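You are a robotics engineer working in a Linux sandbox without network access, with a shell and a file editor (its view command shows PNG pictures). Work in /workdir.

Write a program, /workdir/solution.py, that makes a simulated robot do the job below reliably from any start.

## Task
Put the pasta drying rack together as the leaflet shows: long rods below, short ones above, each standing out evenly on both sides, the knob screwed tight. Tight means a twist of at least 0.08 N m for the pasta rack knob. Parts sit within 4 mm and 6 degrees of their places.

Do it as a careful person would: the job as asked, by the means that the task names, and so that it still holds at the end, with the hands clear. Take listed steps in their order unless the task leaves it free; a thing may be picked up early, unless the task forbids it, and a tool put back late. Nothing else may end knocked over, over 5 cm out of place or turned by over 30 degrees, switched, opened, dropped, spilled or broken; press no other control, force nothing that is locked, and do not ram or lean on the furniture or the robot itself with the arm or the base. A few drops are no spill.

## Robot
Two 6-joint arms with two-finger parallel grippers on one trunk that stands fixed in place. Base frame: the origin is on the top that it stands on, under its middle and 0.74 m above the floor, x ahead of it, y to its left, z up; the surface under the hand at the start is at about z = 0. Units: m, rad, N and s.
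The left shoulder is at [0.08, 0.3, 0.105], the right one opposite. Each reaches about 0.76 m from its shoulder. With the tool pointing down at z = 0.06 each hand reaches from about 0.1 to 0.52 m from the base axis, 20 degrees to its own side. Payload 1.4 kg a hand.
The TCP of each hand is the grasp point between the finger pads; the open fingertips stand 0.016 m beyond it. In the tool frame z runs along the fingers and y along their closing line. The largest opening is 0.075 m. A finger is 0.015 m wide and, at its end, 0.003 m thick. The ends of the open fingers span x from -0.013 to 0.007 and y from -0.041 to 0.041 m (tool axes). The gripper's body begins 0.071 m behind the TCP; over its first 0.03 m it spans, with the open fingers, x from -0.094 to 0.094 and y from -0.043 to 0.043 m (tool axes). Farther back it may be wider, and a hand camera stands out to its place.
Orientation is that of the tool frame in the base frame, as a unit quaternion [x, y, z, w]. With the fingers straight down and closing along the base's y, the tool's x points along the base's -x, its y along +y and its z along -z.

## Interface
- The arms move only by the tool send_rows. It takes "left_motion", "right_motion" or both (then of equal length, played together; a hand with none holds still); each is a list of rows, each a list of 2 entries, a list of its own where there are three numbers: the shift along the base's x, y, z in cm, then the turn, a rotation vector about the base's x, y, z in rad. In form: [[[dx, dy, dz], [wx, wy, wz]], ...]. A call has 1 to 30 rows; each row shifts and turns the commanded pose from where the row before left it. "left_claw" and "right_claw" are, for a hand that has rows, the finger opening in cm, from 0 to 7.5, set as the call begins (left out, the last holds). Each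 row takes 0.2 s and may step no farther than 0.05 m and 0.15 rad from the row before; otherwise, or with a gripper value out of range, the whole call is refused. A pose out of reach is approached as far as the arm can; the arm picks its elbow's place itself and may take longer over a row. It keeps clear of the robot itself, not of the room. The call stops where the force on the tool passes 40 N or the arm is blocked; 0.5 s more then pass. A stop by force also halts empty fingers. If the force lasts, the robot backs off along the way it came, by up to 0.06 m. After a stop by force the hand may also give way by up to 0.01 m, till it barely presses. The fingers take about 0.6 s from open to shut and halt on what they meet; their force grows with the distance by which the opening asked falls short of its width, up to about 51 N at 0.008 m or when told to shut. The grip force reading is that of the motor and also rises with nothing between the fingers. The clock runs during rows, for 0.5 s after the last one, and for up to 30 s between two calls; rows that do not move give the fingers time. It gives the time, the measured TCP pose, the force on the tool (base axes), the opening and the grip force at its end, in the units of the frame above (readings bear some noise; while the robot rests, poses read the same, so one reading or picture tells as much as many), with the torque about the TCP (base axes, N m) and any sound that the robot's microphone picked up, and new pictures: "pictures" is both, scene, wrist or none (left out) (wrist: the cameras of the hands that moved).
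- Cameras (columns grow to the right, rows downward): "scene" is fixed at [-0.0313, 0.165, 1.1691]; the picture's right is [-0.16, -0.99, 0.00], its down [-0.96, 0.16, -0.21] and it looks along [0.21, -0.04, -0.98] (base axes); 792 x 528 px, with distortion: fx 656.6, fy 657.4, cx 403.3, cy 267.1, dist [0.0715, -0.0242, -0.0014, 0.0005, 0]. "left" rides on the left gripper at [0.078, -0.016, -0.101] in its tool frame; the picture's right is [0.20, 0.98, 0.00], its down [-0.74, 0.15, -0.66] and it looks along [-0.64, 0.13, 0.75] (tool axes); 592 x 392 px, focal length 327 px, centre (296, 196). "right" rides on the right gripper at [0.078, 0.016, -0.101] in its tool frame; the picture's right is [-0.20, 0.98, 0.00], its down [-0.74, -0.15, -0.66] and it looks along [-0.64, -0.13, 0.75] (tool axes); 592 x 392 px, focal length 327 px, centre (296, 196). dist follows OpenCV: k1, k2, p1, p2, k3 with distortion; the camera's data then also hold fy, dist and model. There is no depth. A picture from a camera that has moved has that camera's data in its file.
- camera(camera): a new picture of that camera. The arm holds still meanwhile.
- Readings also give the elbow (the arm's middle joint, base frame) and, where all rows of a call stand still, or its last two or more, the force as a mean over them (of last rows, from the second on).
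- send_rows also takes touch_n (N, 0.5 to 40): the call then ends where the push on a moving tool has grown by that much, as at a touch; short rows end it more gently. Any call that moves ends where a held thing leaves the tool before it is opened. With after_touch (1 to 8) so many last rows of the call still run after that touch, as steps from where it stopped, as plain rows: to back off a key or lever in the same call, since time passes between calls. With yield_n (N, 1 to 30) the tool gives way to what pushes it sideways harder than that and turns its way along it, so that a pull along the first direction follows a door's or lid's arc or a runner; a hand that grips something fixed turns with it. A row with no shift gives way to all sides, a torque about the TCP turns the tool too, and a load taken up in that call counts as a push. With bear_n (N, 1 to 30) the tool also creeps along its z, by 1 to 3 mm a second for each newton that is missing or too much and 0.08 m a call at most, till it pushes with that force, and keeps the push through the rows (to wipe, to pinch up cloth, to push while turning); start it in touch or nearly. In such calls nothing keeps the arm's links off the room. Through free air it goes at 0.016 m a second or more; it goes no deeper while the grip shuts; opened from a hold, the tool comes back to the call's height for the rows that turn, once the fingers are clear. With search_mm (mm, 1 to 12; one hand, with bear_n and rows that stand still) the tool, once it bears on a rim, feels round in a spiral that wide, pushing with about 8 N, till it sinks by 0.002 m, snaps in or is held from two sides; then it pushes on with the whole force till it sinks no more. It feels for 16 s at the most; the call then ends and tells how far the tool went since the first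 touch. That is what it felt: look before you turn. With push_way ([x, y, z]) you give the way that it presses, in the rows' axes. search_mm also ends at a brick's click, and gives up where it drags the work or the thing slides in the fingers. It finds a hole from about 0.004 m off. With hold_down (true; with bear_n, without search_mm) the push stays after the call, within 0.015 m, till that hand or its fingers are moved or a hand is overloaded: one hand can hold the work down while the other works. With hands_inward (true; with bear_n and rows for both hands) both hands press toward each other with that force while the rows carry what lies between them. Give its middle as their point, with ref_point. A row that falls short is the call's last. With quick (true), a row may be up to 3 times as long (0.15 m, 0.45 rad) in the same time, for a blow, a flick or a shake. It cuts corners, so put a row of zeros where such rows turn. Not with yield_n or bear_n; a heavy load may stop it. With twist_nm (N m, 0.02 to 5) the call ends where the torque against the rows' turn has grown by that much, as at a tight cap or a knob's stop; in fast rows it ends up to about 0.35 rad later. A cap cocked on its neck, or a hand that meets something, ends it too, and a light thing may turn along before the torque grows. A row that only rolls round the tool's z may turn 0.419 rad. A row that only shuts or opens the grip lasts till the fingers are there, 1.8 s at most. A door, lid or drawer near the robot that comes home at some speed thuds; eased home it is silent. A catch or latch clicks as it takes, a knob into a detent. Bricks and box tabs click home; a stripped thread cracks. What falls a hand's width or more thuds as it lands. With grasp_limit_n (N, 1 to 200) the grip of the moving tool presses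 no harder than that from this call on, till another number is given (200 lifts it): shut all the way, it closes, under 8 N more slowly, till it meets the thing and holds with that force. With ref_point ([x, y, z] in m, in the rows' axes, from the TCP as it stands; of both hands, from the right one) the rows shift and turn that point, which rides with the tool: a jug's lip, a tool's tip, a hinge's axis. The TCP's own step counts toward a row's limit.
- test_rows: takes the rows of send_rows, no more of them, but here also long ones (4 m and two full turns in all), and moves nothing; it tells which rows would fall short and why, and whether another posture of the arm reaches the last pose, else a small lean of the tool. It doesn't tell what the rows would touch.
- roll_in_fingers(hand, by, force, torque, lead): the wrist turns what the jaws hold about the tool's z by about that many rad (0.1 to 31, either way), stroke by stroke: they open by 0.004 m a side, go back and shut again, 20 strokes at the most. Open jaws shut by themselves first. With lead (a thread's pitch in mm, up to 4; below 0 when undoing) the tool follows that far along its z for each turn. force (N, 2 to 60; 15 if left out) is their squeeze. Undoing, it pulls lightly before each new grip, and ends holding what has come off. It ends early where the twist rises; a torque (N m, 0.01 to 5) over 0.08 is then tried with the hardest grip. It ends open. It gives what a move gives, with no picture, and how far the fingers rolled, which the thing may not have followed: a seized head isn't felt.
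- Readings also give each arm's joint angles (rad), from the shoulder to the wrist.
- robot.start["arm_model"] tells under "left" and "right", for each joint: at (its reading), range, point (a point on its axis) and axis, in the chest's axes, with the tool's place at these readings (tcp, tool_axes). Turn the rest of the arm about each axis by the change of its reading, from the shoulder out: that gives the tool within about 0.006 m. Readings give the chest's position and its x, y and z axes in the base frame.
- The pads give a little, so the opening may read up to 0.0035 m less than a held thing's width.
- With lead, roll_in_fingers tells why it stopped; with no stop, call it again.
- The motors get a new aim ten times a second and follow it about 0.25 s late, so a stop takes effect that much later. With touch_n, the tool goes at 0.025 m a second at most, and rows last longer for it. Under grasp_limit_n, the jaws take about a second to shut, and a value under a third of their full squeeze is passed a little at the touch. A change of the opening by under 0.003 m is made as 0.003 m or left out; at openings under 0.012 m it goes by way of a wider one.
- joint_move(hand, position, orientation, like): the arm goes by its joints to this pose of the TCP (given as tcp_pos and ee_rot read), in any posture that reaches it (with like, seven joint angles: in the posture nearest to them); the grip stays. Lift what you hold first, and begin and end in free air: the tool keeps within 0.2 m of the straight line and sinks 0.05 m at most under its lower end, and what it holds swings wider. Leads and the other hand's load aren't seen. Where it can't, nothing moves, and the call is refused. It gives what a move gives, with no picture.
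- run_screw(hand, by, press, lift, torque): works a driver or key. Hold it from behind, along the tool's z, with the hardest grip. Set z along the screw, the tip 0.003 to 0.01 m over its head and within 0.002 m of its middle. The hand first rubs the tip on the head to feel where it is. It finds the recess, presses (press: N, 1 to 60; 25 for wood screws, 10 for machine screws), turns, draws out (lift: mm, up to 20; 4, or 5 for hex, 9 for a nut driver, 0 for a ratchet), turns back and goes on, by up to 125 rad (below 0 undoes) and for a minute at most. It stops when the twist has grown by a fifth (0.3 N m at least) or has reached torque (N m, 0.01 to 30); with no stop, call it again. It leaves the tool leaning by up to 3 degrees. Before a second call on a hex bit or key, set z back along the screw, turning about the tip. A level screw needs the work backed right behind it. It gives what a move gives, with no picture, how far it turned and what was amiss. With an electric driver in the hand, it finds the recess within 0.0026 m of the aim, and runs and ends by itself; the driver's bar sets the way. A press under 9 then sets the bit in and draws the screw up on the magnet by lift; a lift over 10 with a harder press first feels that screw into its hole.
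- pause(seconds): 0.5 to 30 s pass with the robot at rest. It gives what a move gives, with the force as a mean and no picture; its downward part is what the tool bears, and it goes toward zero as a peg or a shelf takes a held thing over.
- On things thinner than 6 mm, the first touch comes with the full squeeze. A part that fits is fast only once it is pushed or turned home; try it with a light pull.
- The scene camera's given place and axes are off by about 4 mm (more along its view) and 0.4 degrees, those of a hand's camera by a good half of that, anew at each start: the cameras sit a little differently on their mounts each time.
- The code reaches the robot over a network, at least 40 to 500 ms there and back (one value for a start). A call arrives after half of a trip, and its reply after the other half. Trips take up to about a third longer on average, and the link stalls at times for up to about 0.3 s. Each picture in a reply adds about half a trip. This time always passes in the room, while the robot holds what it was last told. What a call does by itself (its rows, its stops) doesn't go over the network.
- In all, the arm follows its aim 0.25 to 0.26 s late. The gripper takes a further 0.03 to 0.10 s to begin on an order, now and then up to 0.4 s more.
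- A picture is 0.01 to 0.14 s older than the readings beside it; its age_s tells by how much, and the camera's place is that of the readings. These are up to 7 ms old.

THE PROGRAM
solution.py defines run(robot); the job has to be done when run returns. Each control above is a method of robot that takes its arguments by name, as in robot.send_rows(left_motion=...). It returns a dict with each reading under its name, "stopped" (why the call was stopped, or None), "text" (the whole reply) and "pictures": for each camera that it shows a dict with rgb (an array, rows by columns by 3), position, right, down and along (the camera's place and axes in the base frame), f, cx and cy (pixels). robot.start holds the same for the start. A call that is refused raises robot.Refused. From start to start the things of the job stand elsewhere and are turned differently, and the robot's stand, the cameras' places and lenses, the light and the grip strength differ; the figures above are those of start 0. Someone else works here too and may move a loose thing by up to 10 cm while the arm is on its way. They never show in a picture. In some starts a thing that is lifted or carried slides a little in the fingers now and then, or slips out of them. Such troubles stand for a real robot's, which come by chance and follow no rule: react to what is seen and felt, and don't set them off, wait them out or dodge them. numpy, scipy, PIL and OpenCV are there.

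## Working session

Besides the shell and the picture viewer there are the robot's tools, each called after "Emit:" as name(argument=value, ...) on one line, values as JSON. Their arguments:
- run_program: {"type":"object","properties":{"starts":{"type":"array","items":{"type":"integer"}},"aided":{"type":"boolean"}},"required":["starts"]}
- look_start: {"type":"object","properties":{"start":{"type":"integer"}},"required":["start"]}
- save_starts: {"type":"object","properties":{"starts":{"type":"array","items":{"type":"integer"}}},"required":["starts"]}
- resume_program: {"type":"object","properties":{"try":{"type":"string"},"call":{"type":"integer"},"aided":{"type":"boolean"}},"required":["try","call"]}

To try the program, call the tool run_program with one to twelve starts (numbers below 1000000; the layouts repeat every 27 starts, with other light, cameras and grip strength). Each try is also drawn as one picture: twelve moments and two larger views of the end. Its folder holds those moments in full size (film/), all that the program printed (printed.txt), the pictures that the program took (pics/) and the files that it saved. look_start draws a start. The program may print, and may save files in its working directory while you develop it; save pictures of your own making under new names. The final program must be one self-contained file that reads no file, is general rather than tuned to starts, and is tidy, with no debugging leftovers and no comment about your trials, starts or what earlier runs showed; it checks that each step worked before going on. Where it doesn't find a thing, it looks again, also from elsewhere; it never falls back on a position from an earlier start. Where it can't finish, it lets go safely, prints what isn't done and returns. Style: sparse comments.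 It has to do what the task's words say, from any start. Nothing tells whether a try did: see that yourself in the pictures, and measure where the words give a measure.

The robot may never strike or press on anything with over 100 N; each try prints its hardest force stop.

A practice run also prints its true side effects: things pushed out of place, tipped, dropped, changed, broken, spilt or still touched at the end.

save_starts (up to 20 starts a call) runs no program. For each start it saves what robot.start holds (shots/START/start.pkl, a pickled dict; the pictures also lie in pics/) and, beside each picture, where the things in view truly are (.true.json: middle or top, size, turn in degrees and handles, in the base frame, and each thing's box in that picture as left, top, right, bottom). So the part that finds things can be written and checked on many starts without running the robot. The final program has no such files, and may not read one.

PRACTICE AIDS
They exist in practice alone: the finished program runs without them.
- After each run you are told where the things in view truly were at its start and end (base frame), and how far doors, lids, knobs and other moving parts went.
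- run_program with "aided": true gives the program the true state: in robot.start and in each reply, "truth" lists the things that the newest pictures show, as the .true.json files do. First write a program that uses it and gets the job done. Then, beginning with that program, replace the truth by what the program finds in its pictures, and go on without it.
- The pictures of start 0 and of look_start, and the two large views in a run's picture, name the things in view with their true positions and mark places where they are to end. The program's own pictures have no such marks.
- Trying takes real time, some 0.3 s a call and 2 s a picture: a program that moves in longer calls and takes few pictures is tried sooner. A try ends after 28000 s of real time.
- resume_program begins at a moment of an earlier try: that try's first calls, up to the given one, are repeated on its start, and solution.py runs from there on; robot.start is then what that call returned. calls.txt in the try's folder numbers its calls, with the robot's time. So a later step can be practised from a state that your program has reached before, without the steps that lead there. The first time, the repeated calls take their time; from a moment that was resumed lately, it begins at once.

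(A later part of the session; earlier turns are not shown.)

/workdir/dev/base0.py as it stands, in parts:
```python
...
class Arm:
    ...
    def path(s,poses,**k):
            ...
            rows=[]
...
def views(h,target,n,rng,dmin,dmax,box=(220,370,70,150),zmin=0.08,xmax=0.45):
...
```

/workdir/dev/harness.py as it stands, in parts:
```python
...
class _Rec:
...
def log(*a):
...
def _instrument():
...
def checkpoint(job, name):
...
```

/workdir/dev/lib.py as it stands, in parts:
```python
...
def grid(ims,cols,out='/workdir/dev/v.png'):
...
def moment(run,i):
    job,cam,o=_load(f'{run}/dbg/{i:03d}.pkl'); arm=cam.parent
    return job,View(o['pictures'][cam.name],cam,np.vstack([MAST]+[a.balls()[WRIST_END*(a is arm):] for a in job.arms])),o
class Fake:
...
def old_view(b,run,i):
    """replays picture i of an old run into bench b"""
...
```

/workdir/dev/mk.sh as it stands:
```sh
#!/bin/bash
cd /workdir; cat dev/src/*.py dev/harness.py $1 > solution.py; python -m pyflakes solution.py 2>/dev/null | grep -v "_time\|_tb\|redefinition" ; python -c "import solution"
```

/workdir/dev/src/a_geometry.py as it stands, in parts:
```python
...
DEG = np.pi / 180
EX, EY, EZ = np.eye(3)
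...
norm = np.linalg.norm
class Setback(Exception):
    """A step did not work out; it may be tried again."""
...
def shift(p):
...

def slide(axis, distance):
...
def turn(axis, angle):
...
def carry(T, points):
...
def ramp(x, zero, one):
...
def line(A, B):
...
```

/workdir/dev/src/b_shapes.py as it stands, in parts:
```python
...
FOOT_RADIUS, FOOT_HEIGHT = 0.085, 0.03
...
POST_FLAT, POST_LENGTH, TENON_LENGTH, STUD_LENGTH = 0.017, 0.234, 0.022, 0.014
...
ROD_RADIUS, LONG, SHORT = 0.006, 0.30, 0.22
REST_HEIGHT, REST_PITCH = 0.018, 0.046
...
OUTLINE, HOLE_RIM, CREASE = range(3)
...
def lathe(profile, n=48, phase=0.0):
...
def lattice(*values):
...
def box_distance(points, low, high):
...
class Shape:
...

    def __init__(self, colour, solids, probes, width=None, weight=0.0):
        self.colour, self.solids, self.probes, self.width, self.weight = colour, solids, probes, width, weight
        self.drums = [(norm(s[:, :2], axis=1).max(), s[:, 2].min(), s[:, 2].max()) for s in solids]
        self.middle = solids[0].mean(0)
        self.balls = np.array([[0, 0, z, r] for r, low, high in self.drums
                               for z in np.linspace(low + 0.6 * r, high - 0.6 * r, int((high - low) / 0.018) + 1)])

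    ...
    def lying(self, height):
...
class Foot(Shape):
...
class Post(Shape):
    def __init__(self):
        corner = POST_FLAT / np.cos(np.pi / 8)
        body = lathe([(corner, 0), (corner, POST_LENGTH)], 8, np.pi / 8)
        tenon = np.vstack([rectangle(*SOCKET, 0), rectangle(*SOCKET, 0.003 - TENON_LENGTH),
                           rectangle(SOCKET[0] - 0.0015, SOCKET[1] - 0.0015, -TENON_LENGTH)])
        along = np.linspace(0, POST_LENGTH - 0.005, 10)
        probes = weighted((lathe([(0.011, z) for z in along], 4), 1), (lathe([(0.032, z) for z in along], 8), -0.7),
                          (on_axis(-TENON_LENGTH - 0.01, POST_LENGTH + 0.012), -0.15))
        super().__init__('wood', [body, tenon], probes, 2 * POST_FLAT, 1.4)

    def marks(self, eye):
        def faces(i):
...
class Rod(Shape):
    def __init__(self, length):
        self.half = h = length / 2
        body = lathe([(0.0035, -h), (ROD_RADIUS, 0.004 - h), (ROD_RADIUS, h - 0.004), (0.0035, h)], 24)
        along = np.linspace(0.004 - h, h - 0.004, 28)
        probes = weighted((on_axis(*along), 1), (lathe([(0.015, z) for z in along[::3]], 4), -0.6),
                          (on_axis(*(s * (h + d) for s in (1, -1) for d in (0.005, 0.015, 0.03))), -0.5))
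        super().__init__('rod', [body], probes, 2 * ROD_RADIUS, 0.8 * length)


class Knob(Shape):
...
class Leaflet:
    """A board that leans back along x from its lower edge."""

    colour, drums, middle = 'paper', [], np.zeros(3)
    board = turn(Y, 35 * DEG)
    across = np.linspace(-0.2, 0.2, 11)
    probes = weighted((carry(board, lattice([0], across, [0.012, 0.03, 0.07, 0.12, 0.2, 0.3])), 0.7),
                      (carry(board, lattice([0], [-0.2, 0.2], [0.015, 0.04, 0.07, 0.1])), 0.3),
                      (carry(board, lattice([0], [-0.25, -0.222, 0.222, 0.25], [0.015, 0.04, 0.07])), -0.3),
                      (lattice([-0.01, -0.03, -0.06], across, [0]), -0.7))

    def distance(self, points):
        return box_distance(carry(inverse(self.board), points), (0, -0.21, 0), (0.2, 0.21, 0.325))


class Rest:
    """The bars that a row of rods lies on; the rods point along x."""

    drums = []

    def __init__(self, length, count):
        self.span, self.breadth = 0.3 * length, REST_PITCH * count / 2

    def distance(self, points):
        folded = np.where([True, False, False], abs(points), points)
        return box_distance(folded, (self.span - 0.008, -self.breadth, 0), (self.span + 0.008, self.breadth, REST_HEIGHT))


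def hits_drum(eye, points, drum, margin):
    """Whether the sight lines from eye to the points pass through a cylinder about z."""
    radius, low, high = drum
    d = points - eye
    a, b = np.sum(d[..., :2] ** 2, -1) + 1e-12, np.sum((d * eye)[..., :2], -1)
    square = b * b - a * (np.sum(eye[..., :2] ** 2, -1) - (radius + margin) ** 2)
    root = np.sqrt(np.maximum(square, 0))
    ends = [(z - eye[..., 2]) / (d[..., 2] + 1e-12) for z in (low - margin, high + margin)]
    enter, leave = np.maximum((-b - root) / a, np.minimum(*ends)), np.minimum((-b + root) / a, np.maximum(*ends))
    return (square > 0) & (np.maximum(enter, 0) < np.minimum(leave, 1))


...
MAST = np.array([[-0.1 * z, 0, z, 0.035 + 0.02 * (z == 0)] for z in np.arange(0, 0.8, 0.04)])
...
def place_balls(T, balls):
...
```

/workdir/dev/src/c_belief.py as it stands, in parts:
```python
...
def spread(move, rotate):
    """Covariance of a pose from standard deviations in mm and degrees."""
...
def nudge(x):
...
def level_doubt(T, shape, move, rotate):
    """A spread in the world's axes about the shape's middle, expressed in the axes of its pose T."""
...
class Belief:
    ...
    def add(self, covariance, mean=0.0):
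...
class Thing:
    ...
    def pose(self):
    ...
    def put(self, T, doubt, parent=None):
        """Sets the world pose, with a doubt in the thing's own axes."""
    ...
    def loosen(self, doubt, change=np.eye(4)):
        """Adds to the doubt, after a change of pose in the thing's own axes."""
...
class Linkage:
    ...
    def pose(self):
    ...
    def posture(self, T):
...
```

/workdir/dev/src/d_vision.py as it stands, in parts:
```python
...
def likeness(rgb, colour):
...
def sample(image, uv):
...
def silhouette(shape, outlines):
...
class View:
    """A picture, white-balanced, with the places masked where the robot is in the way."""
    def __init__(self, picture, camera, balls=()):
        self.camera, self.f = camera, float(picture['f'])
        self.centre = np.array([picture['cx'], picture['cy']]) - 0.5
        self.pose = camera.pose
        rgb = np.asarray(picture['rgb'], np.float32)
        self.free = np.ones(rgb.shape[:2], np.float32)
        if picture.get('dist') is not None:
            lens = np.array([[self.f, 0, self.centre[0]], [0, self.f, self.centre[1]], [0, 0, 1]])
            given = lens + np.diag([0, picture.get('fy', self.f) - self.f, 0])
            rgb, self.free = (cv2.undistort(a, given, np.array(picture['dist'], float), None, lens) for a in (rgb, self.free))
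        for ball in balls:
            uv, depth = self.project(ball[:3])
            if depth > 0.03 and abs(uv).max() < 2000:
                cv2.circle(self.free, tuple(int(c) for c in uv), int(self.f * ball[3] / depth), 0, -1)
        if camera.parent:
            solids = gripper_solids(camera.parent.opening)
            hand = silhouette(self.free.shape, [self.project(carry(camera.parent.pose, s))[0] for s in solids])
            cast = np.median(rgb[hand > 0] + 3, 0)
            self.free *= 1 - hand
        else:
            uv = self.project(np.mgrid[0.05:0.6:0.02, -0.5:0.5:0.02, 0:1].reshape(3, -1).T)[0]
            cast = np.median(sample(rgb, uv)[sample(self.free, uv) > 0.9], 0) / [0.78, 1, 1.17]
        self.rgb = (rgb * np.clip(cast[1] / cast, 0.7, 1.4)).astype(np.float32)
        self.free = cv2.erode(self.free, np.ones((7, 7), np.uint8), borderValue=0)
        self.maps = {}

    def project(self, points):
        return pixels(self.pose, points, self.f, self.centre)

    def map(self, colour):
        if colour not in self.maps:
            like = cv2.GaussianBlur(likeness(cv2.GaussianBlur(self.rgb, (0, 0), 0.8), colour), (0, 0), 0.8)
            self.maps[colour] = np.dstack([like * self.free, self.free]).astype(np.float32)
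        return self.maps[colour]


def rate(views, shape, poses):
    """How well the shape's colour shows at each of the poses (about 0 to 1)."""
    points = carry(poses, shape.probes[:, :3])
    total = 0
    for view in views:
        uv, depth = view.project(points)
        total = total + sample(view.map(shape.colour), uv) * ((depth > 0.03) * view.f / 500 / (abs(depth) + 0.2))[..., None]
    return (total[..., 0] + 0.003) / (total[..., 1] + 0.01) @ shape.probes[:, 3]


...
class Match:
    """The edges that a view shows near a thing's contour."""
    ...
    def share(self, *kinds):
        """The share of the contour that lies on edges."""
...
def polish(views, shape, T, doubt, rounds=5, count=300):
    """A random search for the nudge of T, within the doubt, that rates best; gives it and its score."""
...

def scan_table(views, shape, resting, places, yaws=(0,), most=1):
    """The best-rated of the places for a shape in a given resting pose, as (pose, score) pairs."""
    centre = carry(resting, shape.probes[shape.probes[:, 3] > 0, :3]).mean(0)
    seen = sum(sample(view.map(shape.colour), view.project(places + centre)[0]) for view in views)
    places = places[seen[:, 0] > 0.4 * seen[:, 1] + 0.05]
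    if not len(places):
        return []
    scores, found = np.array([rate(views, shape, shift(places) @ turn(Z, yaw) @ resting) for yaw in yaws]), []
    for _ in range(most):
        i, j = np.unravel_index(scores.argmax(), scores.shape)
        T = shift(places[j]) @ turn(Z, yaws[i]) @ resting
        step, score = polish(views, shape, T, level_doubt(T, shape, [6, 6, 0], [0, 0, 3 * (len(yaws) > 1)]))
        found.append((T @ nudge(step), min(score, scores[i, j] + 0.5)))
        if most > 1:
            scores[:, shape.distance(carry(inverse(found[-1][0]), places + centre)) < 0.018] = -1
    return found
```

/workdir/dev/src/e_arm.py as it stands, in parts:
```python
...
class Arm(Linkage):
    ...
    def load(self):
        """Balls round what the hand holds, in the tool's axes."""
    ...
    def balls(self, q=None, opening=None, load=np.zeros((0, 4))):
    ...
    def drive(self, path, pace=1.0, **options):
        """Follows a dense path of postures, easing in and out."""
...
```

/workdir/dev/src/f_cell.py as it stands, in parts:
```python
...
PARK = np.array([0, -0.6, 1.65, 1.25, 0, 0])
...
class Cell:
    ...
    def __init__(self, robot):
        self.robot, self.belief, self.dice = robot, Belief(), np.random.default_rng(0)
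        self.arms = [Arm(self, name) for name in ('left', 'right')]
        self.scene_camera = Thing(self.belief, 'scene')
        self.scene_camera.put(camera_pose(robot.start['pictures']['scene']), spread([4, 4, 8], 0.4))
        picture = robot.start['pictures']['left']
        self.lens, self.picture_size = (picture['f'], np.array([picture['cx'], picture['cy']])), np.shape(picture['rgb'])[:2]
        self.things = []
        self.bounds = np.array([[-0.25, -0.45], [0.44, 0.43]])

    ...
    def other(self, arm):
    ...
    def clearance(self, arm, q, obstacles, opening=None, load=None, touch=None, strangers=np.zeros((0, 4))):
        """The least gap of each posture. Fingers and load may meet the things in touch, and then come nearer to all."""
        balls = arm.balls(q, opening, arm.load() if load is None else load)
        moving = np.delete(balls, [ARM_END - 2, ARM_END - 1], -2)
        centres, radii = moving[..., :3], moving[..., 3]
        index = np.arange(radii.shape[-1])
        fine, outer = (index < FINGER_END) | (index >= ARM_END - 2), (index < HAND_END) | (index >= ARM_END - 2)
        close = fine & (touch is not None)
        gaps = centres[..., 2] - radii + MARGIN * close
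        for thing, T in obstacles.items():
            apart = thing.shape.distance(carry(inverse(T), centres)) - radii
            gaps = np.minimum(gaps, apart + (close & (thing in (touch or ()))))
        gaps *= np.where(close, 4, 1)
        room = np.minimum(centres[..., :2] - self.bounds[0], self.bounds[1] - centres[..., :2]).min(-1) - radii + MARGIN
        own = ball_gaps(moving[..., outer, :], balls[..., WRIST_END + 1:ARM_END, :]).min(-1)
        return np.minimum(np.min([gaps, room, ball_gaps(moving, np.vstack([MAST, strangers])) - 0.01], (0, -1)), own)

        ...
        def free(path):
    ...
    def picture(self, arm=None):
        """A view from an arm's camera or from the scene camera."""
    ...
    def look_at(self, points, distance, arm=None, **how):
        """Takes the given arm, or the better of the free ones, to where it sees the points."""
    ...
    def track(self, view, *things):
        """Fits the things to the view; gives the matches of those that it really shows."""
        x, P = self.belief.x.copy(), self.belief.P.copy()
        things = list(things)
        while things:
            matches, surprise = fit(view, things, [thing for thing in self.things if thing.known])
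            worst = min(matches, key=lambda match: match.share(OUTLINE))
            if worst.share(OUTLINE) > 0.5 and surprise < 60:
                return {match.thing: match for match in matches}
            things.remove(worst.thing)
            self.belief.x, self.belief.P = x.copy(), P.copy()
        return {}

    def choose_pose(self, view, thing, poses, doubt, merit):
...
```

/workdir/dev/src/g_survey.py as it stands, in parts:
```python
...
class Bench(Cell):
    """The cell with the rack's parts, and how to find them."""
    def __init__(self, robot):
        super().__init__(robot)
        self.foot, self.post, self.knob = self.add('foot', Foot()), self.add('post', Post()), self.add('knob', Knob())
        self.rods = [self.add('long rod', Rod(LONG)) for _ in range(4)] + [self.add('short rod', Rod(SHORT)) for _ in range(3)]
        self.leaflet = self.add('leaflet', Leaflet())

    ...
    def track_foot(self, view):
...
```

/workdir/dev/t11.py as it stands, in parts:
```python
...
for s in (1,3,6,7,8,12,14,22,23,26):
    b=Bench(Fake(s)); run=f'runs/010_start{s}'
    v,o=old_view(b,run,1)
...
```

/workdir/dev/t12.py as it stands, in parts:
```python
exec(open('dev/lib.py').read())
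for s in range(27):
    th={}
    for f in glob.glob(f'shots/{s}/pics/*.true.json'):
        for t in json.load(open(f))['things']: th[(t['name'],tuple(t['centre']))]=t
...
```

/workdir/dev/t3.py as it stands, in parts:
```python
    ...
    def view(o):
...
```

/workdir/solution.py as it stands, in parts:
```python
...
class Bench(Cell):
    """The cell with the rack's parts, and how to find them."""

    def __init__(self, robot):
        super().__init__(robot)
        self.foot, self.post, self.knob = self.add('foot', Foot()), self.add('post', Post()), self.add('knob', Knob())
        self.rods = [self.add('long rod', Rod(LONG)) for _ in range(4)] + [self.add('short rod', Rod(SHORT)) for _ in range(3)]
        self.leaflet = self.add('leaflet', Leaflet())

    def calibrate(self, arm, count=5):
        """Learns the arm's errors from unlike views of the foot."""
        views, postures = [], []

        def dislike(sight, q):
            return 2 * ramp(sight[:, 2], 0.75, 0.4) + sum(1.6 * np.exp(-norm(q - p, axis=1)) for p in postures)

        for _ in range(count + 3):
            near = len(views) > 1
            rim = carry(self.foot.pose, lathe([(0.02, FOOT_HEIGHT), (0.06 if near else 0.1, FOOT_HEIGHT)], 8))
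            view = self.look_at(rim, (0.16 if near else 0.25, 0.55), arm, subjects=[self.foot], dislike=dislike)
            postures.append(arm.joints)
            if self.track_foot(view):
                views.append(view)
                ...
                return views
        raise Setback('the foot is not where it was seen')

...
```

```bash
cd /workdir && python - <<'E'
p='dev/src/b_shapes.py'; s=open(p).read()
s=s.replace('''    def __init__(self, colour, solids, probes, width=None, weight=0.0):''','''    restings, yaws = [np.eye(4)], [0]

    def __init__(self, colour, solids, probes, width=None, weight=0.0):''')
s=s.replace('''2 * POST_FLAT, 1.4)
''','''2 * POST_FLAT, 1.4)
        self.restings, self.yaws = [self.lying(POST_FLAT)], np.arange(0, 360, 6) * DEG
''')
s=s.replace('''2 * ROD_RADIUS, 0.8 * length)
''','''2 * ROD_RADIUS, 0.8 * length)
        self.restings, self.yaws = [self.lying(REST_HEIGHT)], np.arange(0, 180, 3) * DEG
''')
s=s.replace('''    colour, drums, middle = 'paper', [], np.zeros(3)
    board = turn(Y, 35 * DEG)
''','''    colour, drums, middle = 'paper', [], np.zeros(3)
    restings, yaws = [np.eye(4)], np.arange(-44, 45, 4) * DEG
    board = turn(Y, 35 * DEG)
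    solids = [carry(board, lattice([0], [-0.21, 0.21], [0, 0.325]))]
''')
s=s.replace('''    drums = []

    def __init__(self, length, count):''','''    solids = drums = []

    def __init__(self, length, count):''')
s=s.replace("restings, yaws = [np.eye(4)]","resting, yaws = np.eye(4)").replace("self.restings, self.yaws = [self.lying(POST_FLAT)]","self.resting, self.yaws = self.lying(POST_FLAT)").replace("self.restings, self.yaws = [self.lying(REST_HEIGHT)]","self.resting, self.yaws = self.lying(REST_HEIGHT)")
open(p,'w').write(s)

p='dev/src/d_vision.py'; s=open(p).read()
s=s.replace('''        self.maps = {}

    def project''','''        self.likeness, self.maps, self.open = {}, {}, self.free

    def project''')
a=s.index("    def map(self, colour):"); b=s.index("def rate(")
s=s[:a]+'''    def blank(self, things):
        """Leaves the things' pixels out of the colour maps."""
        corners = [self.project(carry(thing.pose, solid)) for thing in things for solid in thing.shape.solids]
        taken = silhouette(self.free.shape, [uv for uv, depth in corners if depth.min() > 0.02])
        self.maps, self.open = {}, self.free * (1 - cv2.dilate(taken, np.ones((5, 5), np.uint8)))

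    def map(self, colour):
        """For each pixel, how like the colour it is and whether it counts."""
        if colour not in self.likeness:
            self.likeness[colour] = cv2.GaussianBlur(likeness(cv2.GaussianBlur(self.rgb, (0, 0), 0.8), colour), (0, 0), 0.8)
        if colour not in self.maps:
            self.maps[colour] = np.dstack([self.likeness[colour] * self.open, self.open]).astype(np.float32)
        return self.maps[colour]


'''+s[b:]
a=s.index("def scan_table(")
s=s[:a]+'''def scan_table(views, shape, places):
    """The best-rated pose of a shape that rests at one of the places, and its score."""
    centre = carry(shape.resting, shape.probes[shape.probes[:, 3] > 0, :3]).mean(0)
    seen = sum(sample(view.map(shape.colour), view.project(places + centre)[0]) for view in views)
    places = places[seen[:, 0] > 0.3 * seen[:, 1] + 0.05]
    if not len(places):
        return None, 0
    places = np.random.default_rng(0).permutation(places)[:900]
    scores = np.array([rate(views, shape, shift(places) @ turn(Z, yaw) @ shape.resting) for yaw in shape.yaws])
    found = []
    for j in np.argsort(-scores.max(0))[:4]:
        T = shift(places[j]) @ turn(Z, shape.yaws[scores[:, j].argmax()]) @ shape.resting
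        step, score = polish(views, shape, T, level_doubt(T, shape, [9, 9, 0], [0, 0, 3 * (len(shape.yaws) > 1)]))
        found.append((T @ nudge(step), score))
    return max(found, key=lambda find: find[1])


'''
open(p,'w').write(s)
E
cat > dev/t13.py <<'E'
exec(open('dev/lib.py').read())
TABLE = lattice(np.arange(0.02, 0.70, 0.006), np.arange(-0.8, 0.8, 0.006), [0])
def truths(s):
    th={}
    for f in glob.glob(f'shots/{s}/pics/*.true.json'):
        for t in json.load(open(f))['things']: th[(t['name'],tuple(t['centre']))]=t
    return list(th.values())
for s in map(int,sys.argv[1:]):
    b=Bench(Fake(s)); run=f'runs/010_start{s}'; th=truths(s)
    v0=View(b.robot.start['pictures']['scene'],b.scene_camera,np.vstack([MAST]+[a.balls() for a in b.arms]))
    v,o=old_view(b,run,1); views=[v0,v]
    T,sc=scan_table(views,b.foot.shape,TABLE[TABLE[:,0]<0.52]); out=[f'foot {sc:.2f}']
    b.foot.put(T,spread([15,15,0.1],[0.02,0.02,30]))
    for i in range(2,17):
        if not os.path.exists(f'{run}/dbg/{i:03d}.pkl'): continue
        v,o=old_view(b,run,i); m=b.track_foot(v); v.pose=v.camera.pose; views.append(v); th+=o['truth']
    out.append(str(bool(b.track(views[1],b.foot)))); v0.pose=views[1].pose=b.scene_camera.pose
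    t0=time.time()
    for thing in [b.leaflet]+b.rods+[b.post,b.knob]:
        for v in views: v.blank([t for t in b.things if t.known])
        T,sc=scan_table(views,thing.shape,TABLE)
        if T is None: out.append(thing.name+' none'); continue
        thing.put(T,spread(3,1)); p=carry(T,thing.shape.middle if thing is not b.leaflet else [0.0965,0,0])
        e=min([norm(p[:2]-t['centre'][:2]) for t in th if thing.name.split()[0] in t['name'] and 'rest' not in t['name']],default=9)
        out.append(f'{thing.name[:4]} {sc:.2f} e{e*1e3:.0f}')
    for thing in [b.leaflet,b.rods[0],b.rods[5],b.post,b.knob,b.foot]:
        for v in views: v.blank([t for t in b.things if t.known])
        out.append(f'{scan_table(views,thing.shape,TABLE)[1]:.2f}')
    print(s,', '.join(out),f'{time.time()-t0:.0f}s',flush=True)
E
(python dev/t13.py 1 3 6 7 8 > /tmp/a.txt &  python dev/t13.py 12 14 22 23 26 > /tmp/b.txt; wait); cat /tmp/a.txt /tmp/b.txt
```

```text
1 foot 0.87, True, leaf 0.92 e3, long 0.80 e4, long 0.81 e6, long 0.80 e3, long 0.80 e4, shor 0.69 e1, shor 0.60 e3, shor 0.59 e5, post 0.75 e7, knob 0.99 e2, 0.45, 0.54, 0.51, 0.38, 0.21, 0.22 34s
3 foot 0.77, True, leaf 0.87 e8, long 0.90 e3, long 0.87 e1, long 0.87 e2, long 0.85 e2, shor 0.94 e5, shor 0.89 e6, shor 0.84 e5, post 0.77 e3, knob 0.80 e1, 0.52, 0.27, 0.36, 0.42, 0.00, 0.20 25s
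6 foot 0.56, True, leaf 0.85 e5, long 0.71 e9, long 0.67 e9, long 0.67 e10, long 0.65 e15, shor 0.71 e535, shor 0.62 e13, shor 0.64 e546, post 0.59 e21, knob 0.93 e10, 0.45, 0.69, 0.53, 0.44, 0.00, 0.24 29s
7 foot 0.62, True, leaf 0.74 e6, long 0.72 e4, long 0.70 e3, long 0.74 e6, long 0.66 e6, shor 0.80 e3, shor 0.79 e7, shor 0.76 e5, post 0.73 e2, knob 0.80 e3, 0.48, 0.61, 0.81, 0.43, 0.00, 0.25 29s
8 foot 0.44, True, leaf 0.85 e6, long 0.70 e3, long 0.65 e5, long 0.60 e583, long 0.70 e4, shor 0.74 e2, shor 0.72 e3, shor 0.50 e533, post 0.64 e3, knob 0.93 e3, 0.52, 0.64, 0.75, 0.37, 0.15, 0.26 31s
12 foot 0.85, True, leaf 0.91 e7, long 0.88 e1, long 0.88 e1, long 0.85 e3, long 0.80 e1, shor 0.83 e2, shor 0.81 e3, shor 0.80 e1, post 0.74 e5, knob 0.94 e3, 0.49, 0.26, 0.31, 0.31, 0.35, 0.22 30s
14 foot 0.88, True, leaf 0.88 e7, long 0.86 e5, long 0.82 e6, long 0.77 e3, long 0.74 e4, shor 0.76 e5, shor 0.74 e4, shor 0.73 e5, post 0.72 e7, knob 0.85 e3, 0.60, 0.67, 0.69, 0.37, 0.00, 0.23 28s
22 foot 0.83, True, leaf 0.91 e2, long 0.70 e2, long 0.69 e2, long 0.64 e2, long 0.58 e14, shor 0.77 e4, shor 0.73 e4, shor 0.69 e1, post 0.68 e5, knob 0.77 e7, 0.50, 0.39, 0.46, 0.36, 0.27, 0.23 24s
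23 foot 0.54, True, leaf 0.75 e10, long 0.85 e7, long 0.77 e7, long 0.76 e10, long 0.73 e9, shor 0.48 e19, shor 0.41 e12, shor 0.57 e621, post 0.57 e8, knob 0.69 e10, 0.52, 0.57, 0.51, 0.40, 0.34, 0.20 31s
26 foot 0.90, True, leaf 0.95 e1, long 0.74 e2, long 0.71 e1, long 0.69 e1, long 0.60 e558, shor 0.75 e1, shor 0.73 e613, shor 0.58 e3, post 0.65 e8, knob 0.99 e2, 0.56, 0.58, 0.65, 0.34, 0.25, 0.20 28s
```

```bash
cd /workdir && python - <<'E'
p='dev/src/b_shapes.py'; s=open(p).read()
a=s.index("class Rest:"); b=s.index("def hits_drum")
s=s[:a]+'''class Rest:
    """The bars that a row of rods lies on, found by those rods, which point along x."""

    colour, solids, drums, middle = 'rod', [], [], np.zeros(3)
    resting, yaws = np.eye(4), np.arange(0, 180, 3) * DEG

    def __init__(self, length, count):
        self.span, self.breadth = 0.3 * length, REST_PITCH * count / 2
        rod = Rod(length)
        self.seats = slide(Y, (np.arange(count) - (count - 1) / 2) * REST_PITCH) @ rod.lying(REST_HEIGHT)
        self.probes = np.vstack(place_balls(self.seats, rod.probes)) / [1, 1, 1, count]

    def distance(self, points):
        folded = np.where([True, False, False], abs(points), points)
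        return box_distance(folded, (self.span - 0.008, -self.breadth, 0), (self.span + 0.008, self.breadth, REST_HEIGHT))


'''+s[b:]
s=s.replace("along = np.linspace(0.004 - h, h - 0.004, 28)","along = np.linspace(0.004 - h, h - 0.004, 16)")
s=s.replace("self.resting, self.yaws = self.lying(REST_HEIGHT)","self.resting, self.yaws = self.lying(ROD_RADIUS)")
open(p,'w').write(s)
p='dev/src/g_survey.py'; s=open(p).read()
s=s.replace("        self.leaflet = self.add","        self.rests = [self.add('long rods', Rest(LONG, 4)), self.add('short rods', Rest(SHORT, 3))]\n        self.leaflet = self.add")
open(p,'w').write(s)
E
sed -i 's/\[b.leaflet\]+b.rods+/[b.leaflet]+b.rests+/; s/\[b.leaflet,b.rods\[0\],b.rods\[5\],b.post,b.knob,b.foot\]/b.rests/; s/ and .rest. not in t\[.name.\]//' dev/t13.py
python - <<'E'
p='/workdir/dev/t13.py'; s=open(p).read()
s=s.replace("        e=min(","        if thing in b.rests:\n            for r,S in zip(b.rods[4*b.rests.index(thing):],thing.shape.seats): r.put(T@S,spread(3,1))\n        e=min(")
open(p,'w').write(s)
E
(python dev/t13.py 1 3 6 7 8 > /tmp/a.txt &  python dev/t13.py 12 14 22 23 26 > /tmp/b.txt; wait); cat /tmp/a.txt /tmp/b.txt
```

```text
1 foot 0.87, True, leaf 0.92 e3, long 0.80 e3, shor 0.62 e3, post 0.75 e7, knob 0.99 e2, 0.14, 0.38 24s
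3 foot 0.77, True, leaf 0.87 e8, long 0.86 e1, shor 0.89 e5, post 0.77 e3, knob 0.80 e1, 0.07, 0.09 20s
6 foot 0.56, True, leaf 0.85 e5, long 0.65 e9, shor 0.54 e4, post 0.59 e20, knob 0.93 e10, 0.51, 0.55 21s
7 foot 0.62, True, leaf 0.74 e6, long 0.26 e637, shor 0.63 e508, post 0.74 e4, knob 0.71 e4, 0.15, 0.46 27s
8 foot 0.44, True, leaf 0.85 e6, long 0.16 e29, shor 0.77 e2, post 0.64 e3, knob 0.93 e3, 0.27, 0.50 26s
12 foot 0.85, True, leaf 0.91 e7, long 0.84 e3, shor 0.79 e2, post 0.74 e5, knob 0.94 e3, 0.14, 0.17 20s
14 foot 0.88, True, leaf 0.88 e7, long 0.78 e5, shor 0.75 e5, post 0.72 e7, knob 0.85 e3, 0.30, 0.55 22s
22 foot 0.83, True, leaf 0.91 e2, long 0.37 e96, shor 0.70 e4, post 0.68 e5, knob 0.77 e7, 0.43, 0.57 21s
23 foot 0.54, True, leaf 0.75 e10, long 0.77 e8, shor 0.40 e17, post 0.57 e8, knob 0.69 e10, 0.37, 0.44 23s
26 foot 0.90, True, leaf 0.95 e1, long 0.17 e26, shor 0.71 e2, post 0.65 e8, knob 0.99 e2, 0.46, 0.50 25s
```

```bash
cd /workdir && cat > dev/t14.py <<'E'
exec(open('dev/lib.py').read())
def true_pose(t):
    n=t['name']; c=np.array(t['centre']); y=t['yaw']*DEG
    if n.endswith('foot'): return Foot(),shift(c*[1,1,0])@turn(Z,y)
    if n.endswith('knob'): return Knob(),shift(c*[1,1,0])
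    if n.endswith('rod'): r=Rod(t['size'][0]); return r,shift(c*[1,1,0])@turn(Z,y)@r.lying(c[2])
ims=[]
for s in (6,23):
    b=Bench(Fake(s)); run=f'runs/010_start{s}'
    v,o=old_view(b,run,1); th=o['truth']; vs=v
    def draw(v):
        im=cv2.resize(v.rgb.clip(0,255).astype(np.uint8)[:,:,::-1].copy(),None,fx=1,fy=1)
        for t in th:
            r=true_pose(t)
            if r:
                uv,d=v.project(carry(r[1],r[0].solids[0]))
                if d.min()>0.02: cv2.polylines(im,[cv2.convexHull((uv*8).astype(np.int32))],True,(0,255,0),1,cv2.LINE_AA,3)
        ims.append(cv2.resize(im,(640,426)))
    draw(v)
    T,sc=scan_table([v],b.foot.shape,lattice(np.arange(0.1,0.5,0.012),np.arange(-0.5,0.5,0.012),[0]))
    b.foot.put(T,spread([15,15,0.1],[0.02,0.02,30]))
    for i in range(2,16):
        v,o=old_view(b,run,i); m=b.track_foot(v); v.pose=v.camera.pose
        if i==14: draw(v)
    b.track(vs,b.foot); print(b.belief.x[b.scene_camera.slot]); draw(vs)
grid(ims,3)
E
python dev/t14.py
```

```text
[-0.0007  0.002  -0.0029 -0.0084 -0.0037 -0.001 ]
[-0.0003  0.0003 -0.0043  0.002  -0.0026  0.0008]
```

View /workdir/dev/v.png

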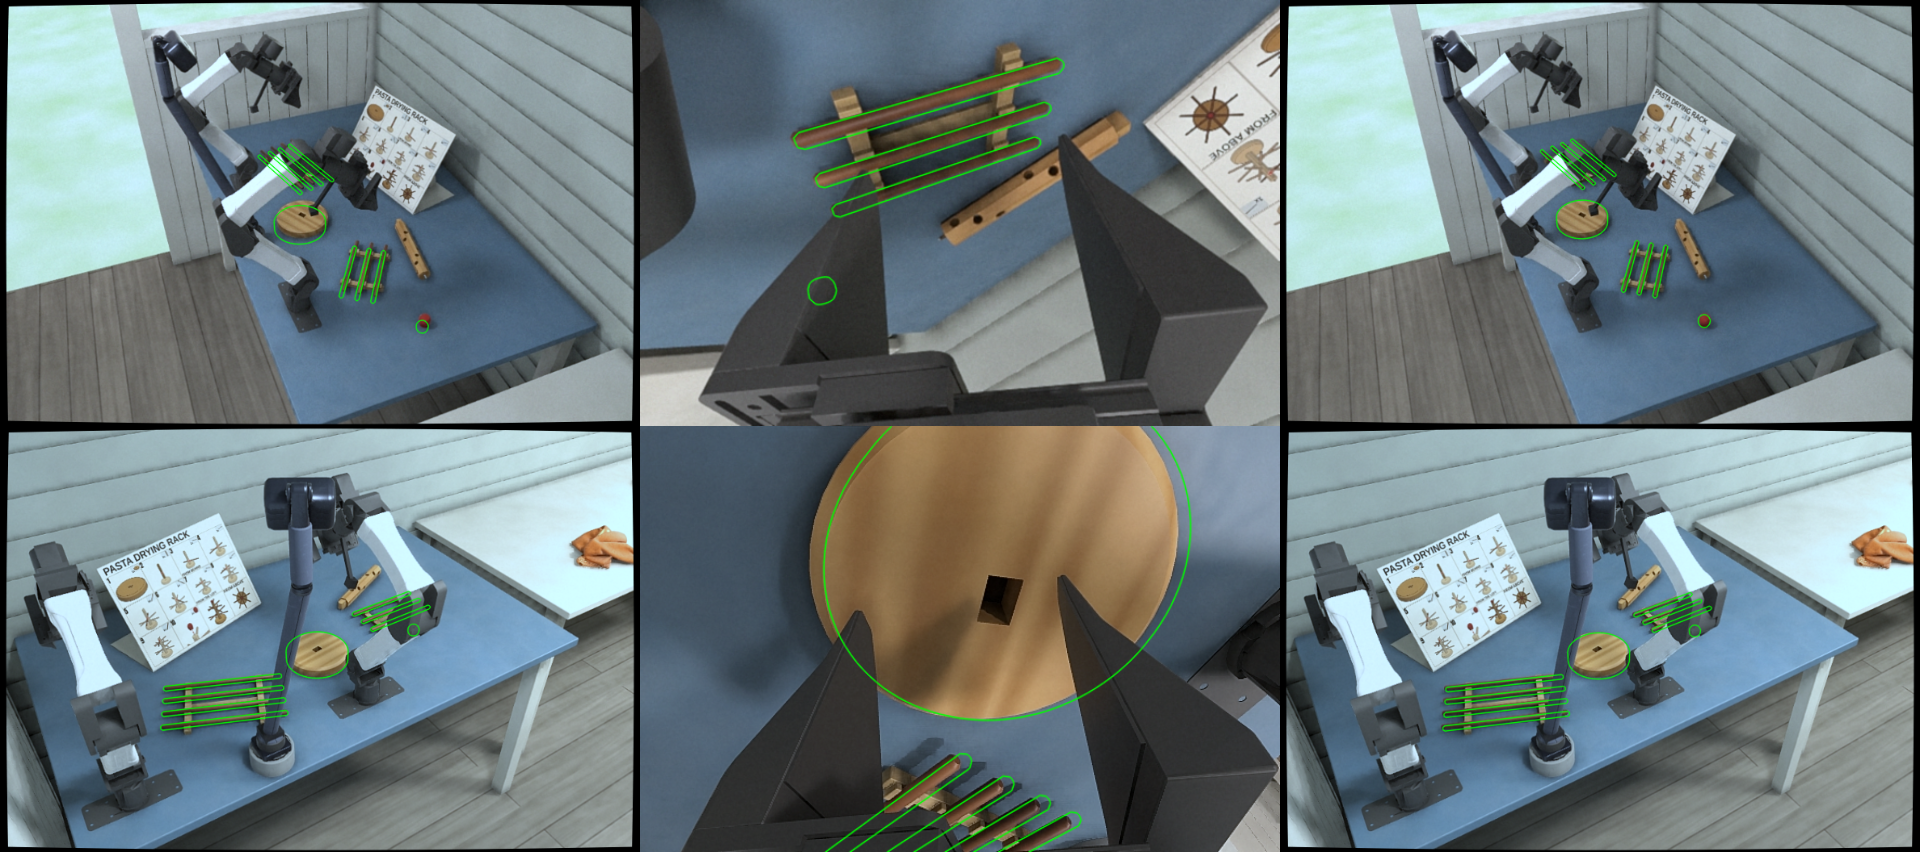

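```bash
cd /workdir && python - <<'E'
p='dev/src/b_shapes.py'; s=open(p).read()
a=s.index("class Rest:"); b=s.index("def hits_drum")
s=s[:a]+'''class Rest:
    """The bars that a row of rods lies on. It is found by those rods; they point along x, the second over the origin."""

    colour, drums, middle = 'rod', [], np.zeros(3)
    resting, yaws = np.eye(4), np.arange(0, 180, 3) * DEG

    def __init__(self, length, count):
        rod, self.span, self.sides = Rod(length), 0.3 * length, np.array([-1.5, count - 1.5]) * REST_PITCH
        self.seats = slide(Y, (np.arange(count) - 1) * REST_PITCH) @ rod.lying(REST_HEIGHT)
        self.probes = np.vstack(place_balls(self.seats, rod.probes)) / [1, 1, 1, count]
        self.solids = [lattice([-self.span - 0.01, self.span + 0.01], self.sides, [0, REST_HEIGHT])]

    def distance(self, points):
        folded = np.where([True, False, False], abs(points), points)
        return box_distance(folded, (self.span - 0.008, self.sides[0], 0), (self.span + 0.008, self.sides[1], REST_HEIGHT))


'''+s[b:]
open(p,'w').write(s)

p='dev/src/f_cell.py'; s=open(p).read()
s=s.replace("self.bounds = np.array([[-0.25, -0.45], [0.44, 0.43]])","self.bounds = np.array([[-0.25, -0.45, 0.06], [0.44, 0.43, 1]])")
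s=s.replace("np.minimum(centres[..., :2] - self.bounds[0], self.bounds[1] - centres[..., :2])","np.minimum(centres - self.bounds[0], self.bounds[1] - centres)")
s=s.replace('''            self.belief.x, self.belief.P = x.copy(), P.copy()
        return {}''','''            self.belief.x, self.belief.P = x.copy(), P.copy()
        view.pose = view.camera.pose
        return {}''')
open(p,'w').write(s)
E
cat > dev/src/g_survey.py <<'E'
# ---------------------------------------------------------------- finding the parts

TABLE = lattice(np.arange(0, 0.72, 0.006), np.arange(-0.8, 0.8, 0.006), [0])


def from_above(sight, _):
    return 2 * ramp(sight[:, 2], 0.8, 0.3)


class Bench(Cell):
    """The cell with the rack's parts, and how to find them."""

    def __init__(self, robot):
        super().__init__(robot)
        self.foot, self.post, self.knob = self.add('foot', Foot()), self.add('post', Post()), self.add('knob', Knob())
        self.rods = [self.add('long rod', Rod(LONG)) for _ in range(4)] + [self.add('short rod', Rod(SHORT)) for _ in range(3)]
        self.rests = [self.add('long rods', Rest(LONG, 4)), self.add('short rods', Rest(SHORT, 3))]
        self.leaflet = self.add('leaflet', Leaflet())

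    def survey(self):
        scenes = [self.picture()]
        for arm in self.arms:
            back = arm.posture(line(arm.pose, shift([-0.08, 0, 0.03]) @ arm.pose))
            arm.drive(np.vstack([back, np.linspace(back[-1], PARK, 20)]))
        scenes.append(self.picture())
        views = scenes + [view for arm in self.arms for view in self.calibrate(arm)]
        self.track(self.picture(), self.foot)
        for view in scenes:
            view.pose = self.scene_camera.pose
        middle = self.foot.pose[:3, 3]
        self.find(self.leaflet, views, middle + [0.25, 0.25, 0], least=0.62)
        for rest, rods, side in zip(self.rests, (self.rods[:4], self.rods[4:]), (1, -1)):
            self.find(rest, views, middle + 0.3 * side * EY)
            for rod, T in zip(rods, rest.pose @ rest.shape.seats):
                rod.put(T, level_doubt(T, rod.shape, [2, 2, 0.3], [0.1, 0.1, 0.4]), rest)
        self.find(self.post, views, middle + [0.2, -0.25, 0])
        self.find(self.knob, views, middle - 0.35 * EY)
        self.widen_bounds()

    def widen_bounds(self):
        """The table is free as far out as things lie on it, and a little beyond."""
        spots = np.vstack([carry(thing.pose, thing.shape.solids[0]) for thing in self.things])
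        self.bounds[0, 1:] = min(self.bounds[0, 1], -0.55, spots[:, 1].min() - 0.15), -1
        self.bounds[1, :2] = 0.72, max(self.bounds[1, 1], spots[:, 1].max() + 0.05)

    def find(self, thing, views, near, within=0.8, least=0.5):
        """Scans the views for the thing, and adds views of the likeliest unseen places until it shows."""
        shape, thing.local, thing.parent = thing.shape, None, None
        places = TABLE[norm((TABLE - near)[:, :2], axis=1) < within]
        hope = np.exp(-norm(places - near, axis=1) / 0.25)
        for _ in range(8):
            for view in views:
                view.blank([other for other in self.things if other.known])
            T, score = scan_table(views, shape, places)
            if score > least:
                return thing.put(T, level_doubt(T, shape, [10, 10, 0.2], [0.05, 0.05, 3]))
            seen = sum(sample(view.free, view.project(places)[0]) * (1 if view.camera.parent else 0.3) for view in views)
            hint = 3 * (norm((places - carry(T, shape.middle))[:, :2], axis=1) < 0.02) if score > 0.3 else 0
            spot = places[np.argmax(hope * (1 + hint) / (seen + 0.3))]
            hope *= ramp(norm(places - spot, axis=1), -0.01, 0.2)
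            views.append(self.look_at(spot + lathe([(0.06, 0), (0.15, 0)], 8), (0.3, 0.7), subjects=self.things, dislike=from_above))
        raise Setback(f'the {thing.name} cannot be found')

    def calibrate(self, arm, count=5):
        """Learns the arm's errors from unlike views of the foot; gives the last ones."""
        views, postures = [], []

        def dislike(sight, q):
            return from_above(sight, q) + sum(1.6 * np.exp(-norm(q - p, axis=1)) for p in postures)

        for _ in range(count + 4):
            if not self.foot.known:
                self.find(self.foot, [self.picture()], 0.25 * EX, 0.45, least=0.4)
            near = len(views) > 1
            rim = carry(self.foot.pose, lathe([(0.02, FOOT_HEIGHT), (0.06 if near else 0.1, FOOT_HEIGHT)], 8))
            view = self.look_at(rim, (0.18 if near else 0.25, 0.55), arm, subjects=[self.foot], dislike=dislike)
            postures.append(arm.joints)
            if self.track_foot(view):
                views.append(view)
            else:
                self.foot.local = None
            if len(views) == count:
                return views[-2:]
        raise Setback('the foot is not where it was seen')

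    def track_foot(self, view):
        match = self.track(view, self.foot).get(self.foot)
        if not match:
            self.foot.loosen(spread([30, 30, 0], 0))
            match = self.track(view, self.foot).get(self.foot)
        if match and match.share(HOLE_RIM) < 0.6 and np.sum(match.kind == HOLE_RIM) > 12:
            shares = []
            for _ in range(36):
                shares.append(Match(view, self.foot, [], 2).share(HOLE_RIM))
                self.foot.loosen(spread(0, 0), turn(Z, 5 * DEG))
            self.foot.loosen(spread(0, [0, 0, 8]), turn(Z, 5 * DEG * np.argmax(shares)))
            match = self.track(view, self.foot).get(self.foot)
        return match


E
cat > dev/x1.py <<'E'
def run(robot):
    _instrument(); b=Bench(_Rec(robot))
    _f=Bench.find
    def find(s,t,views,*a,**k):
        n=len(views); _f(s,t,views,*a,**k); log('found',t.name,carry(t.pose,t.shape.middle),len(views)-n,rate(views,t.shape,t.pose))
    Bench.find=find
    b.survey()
    checkpoint(b,'survey')
    for t in [b.foot,b.post,b.knob]+b.rods[::6]: print(t.name,carry(t.pose,t.shape.middle).round(3))
E
dev/mk.sh dev/x1.py
```

```text
(no output)
```

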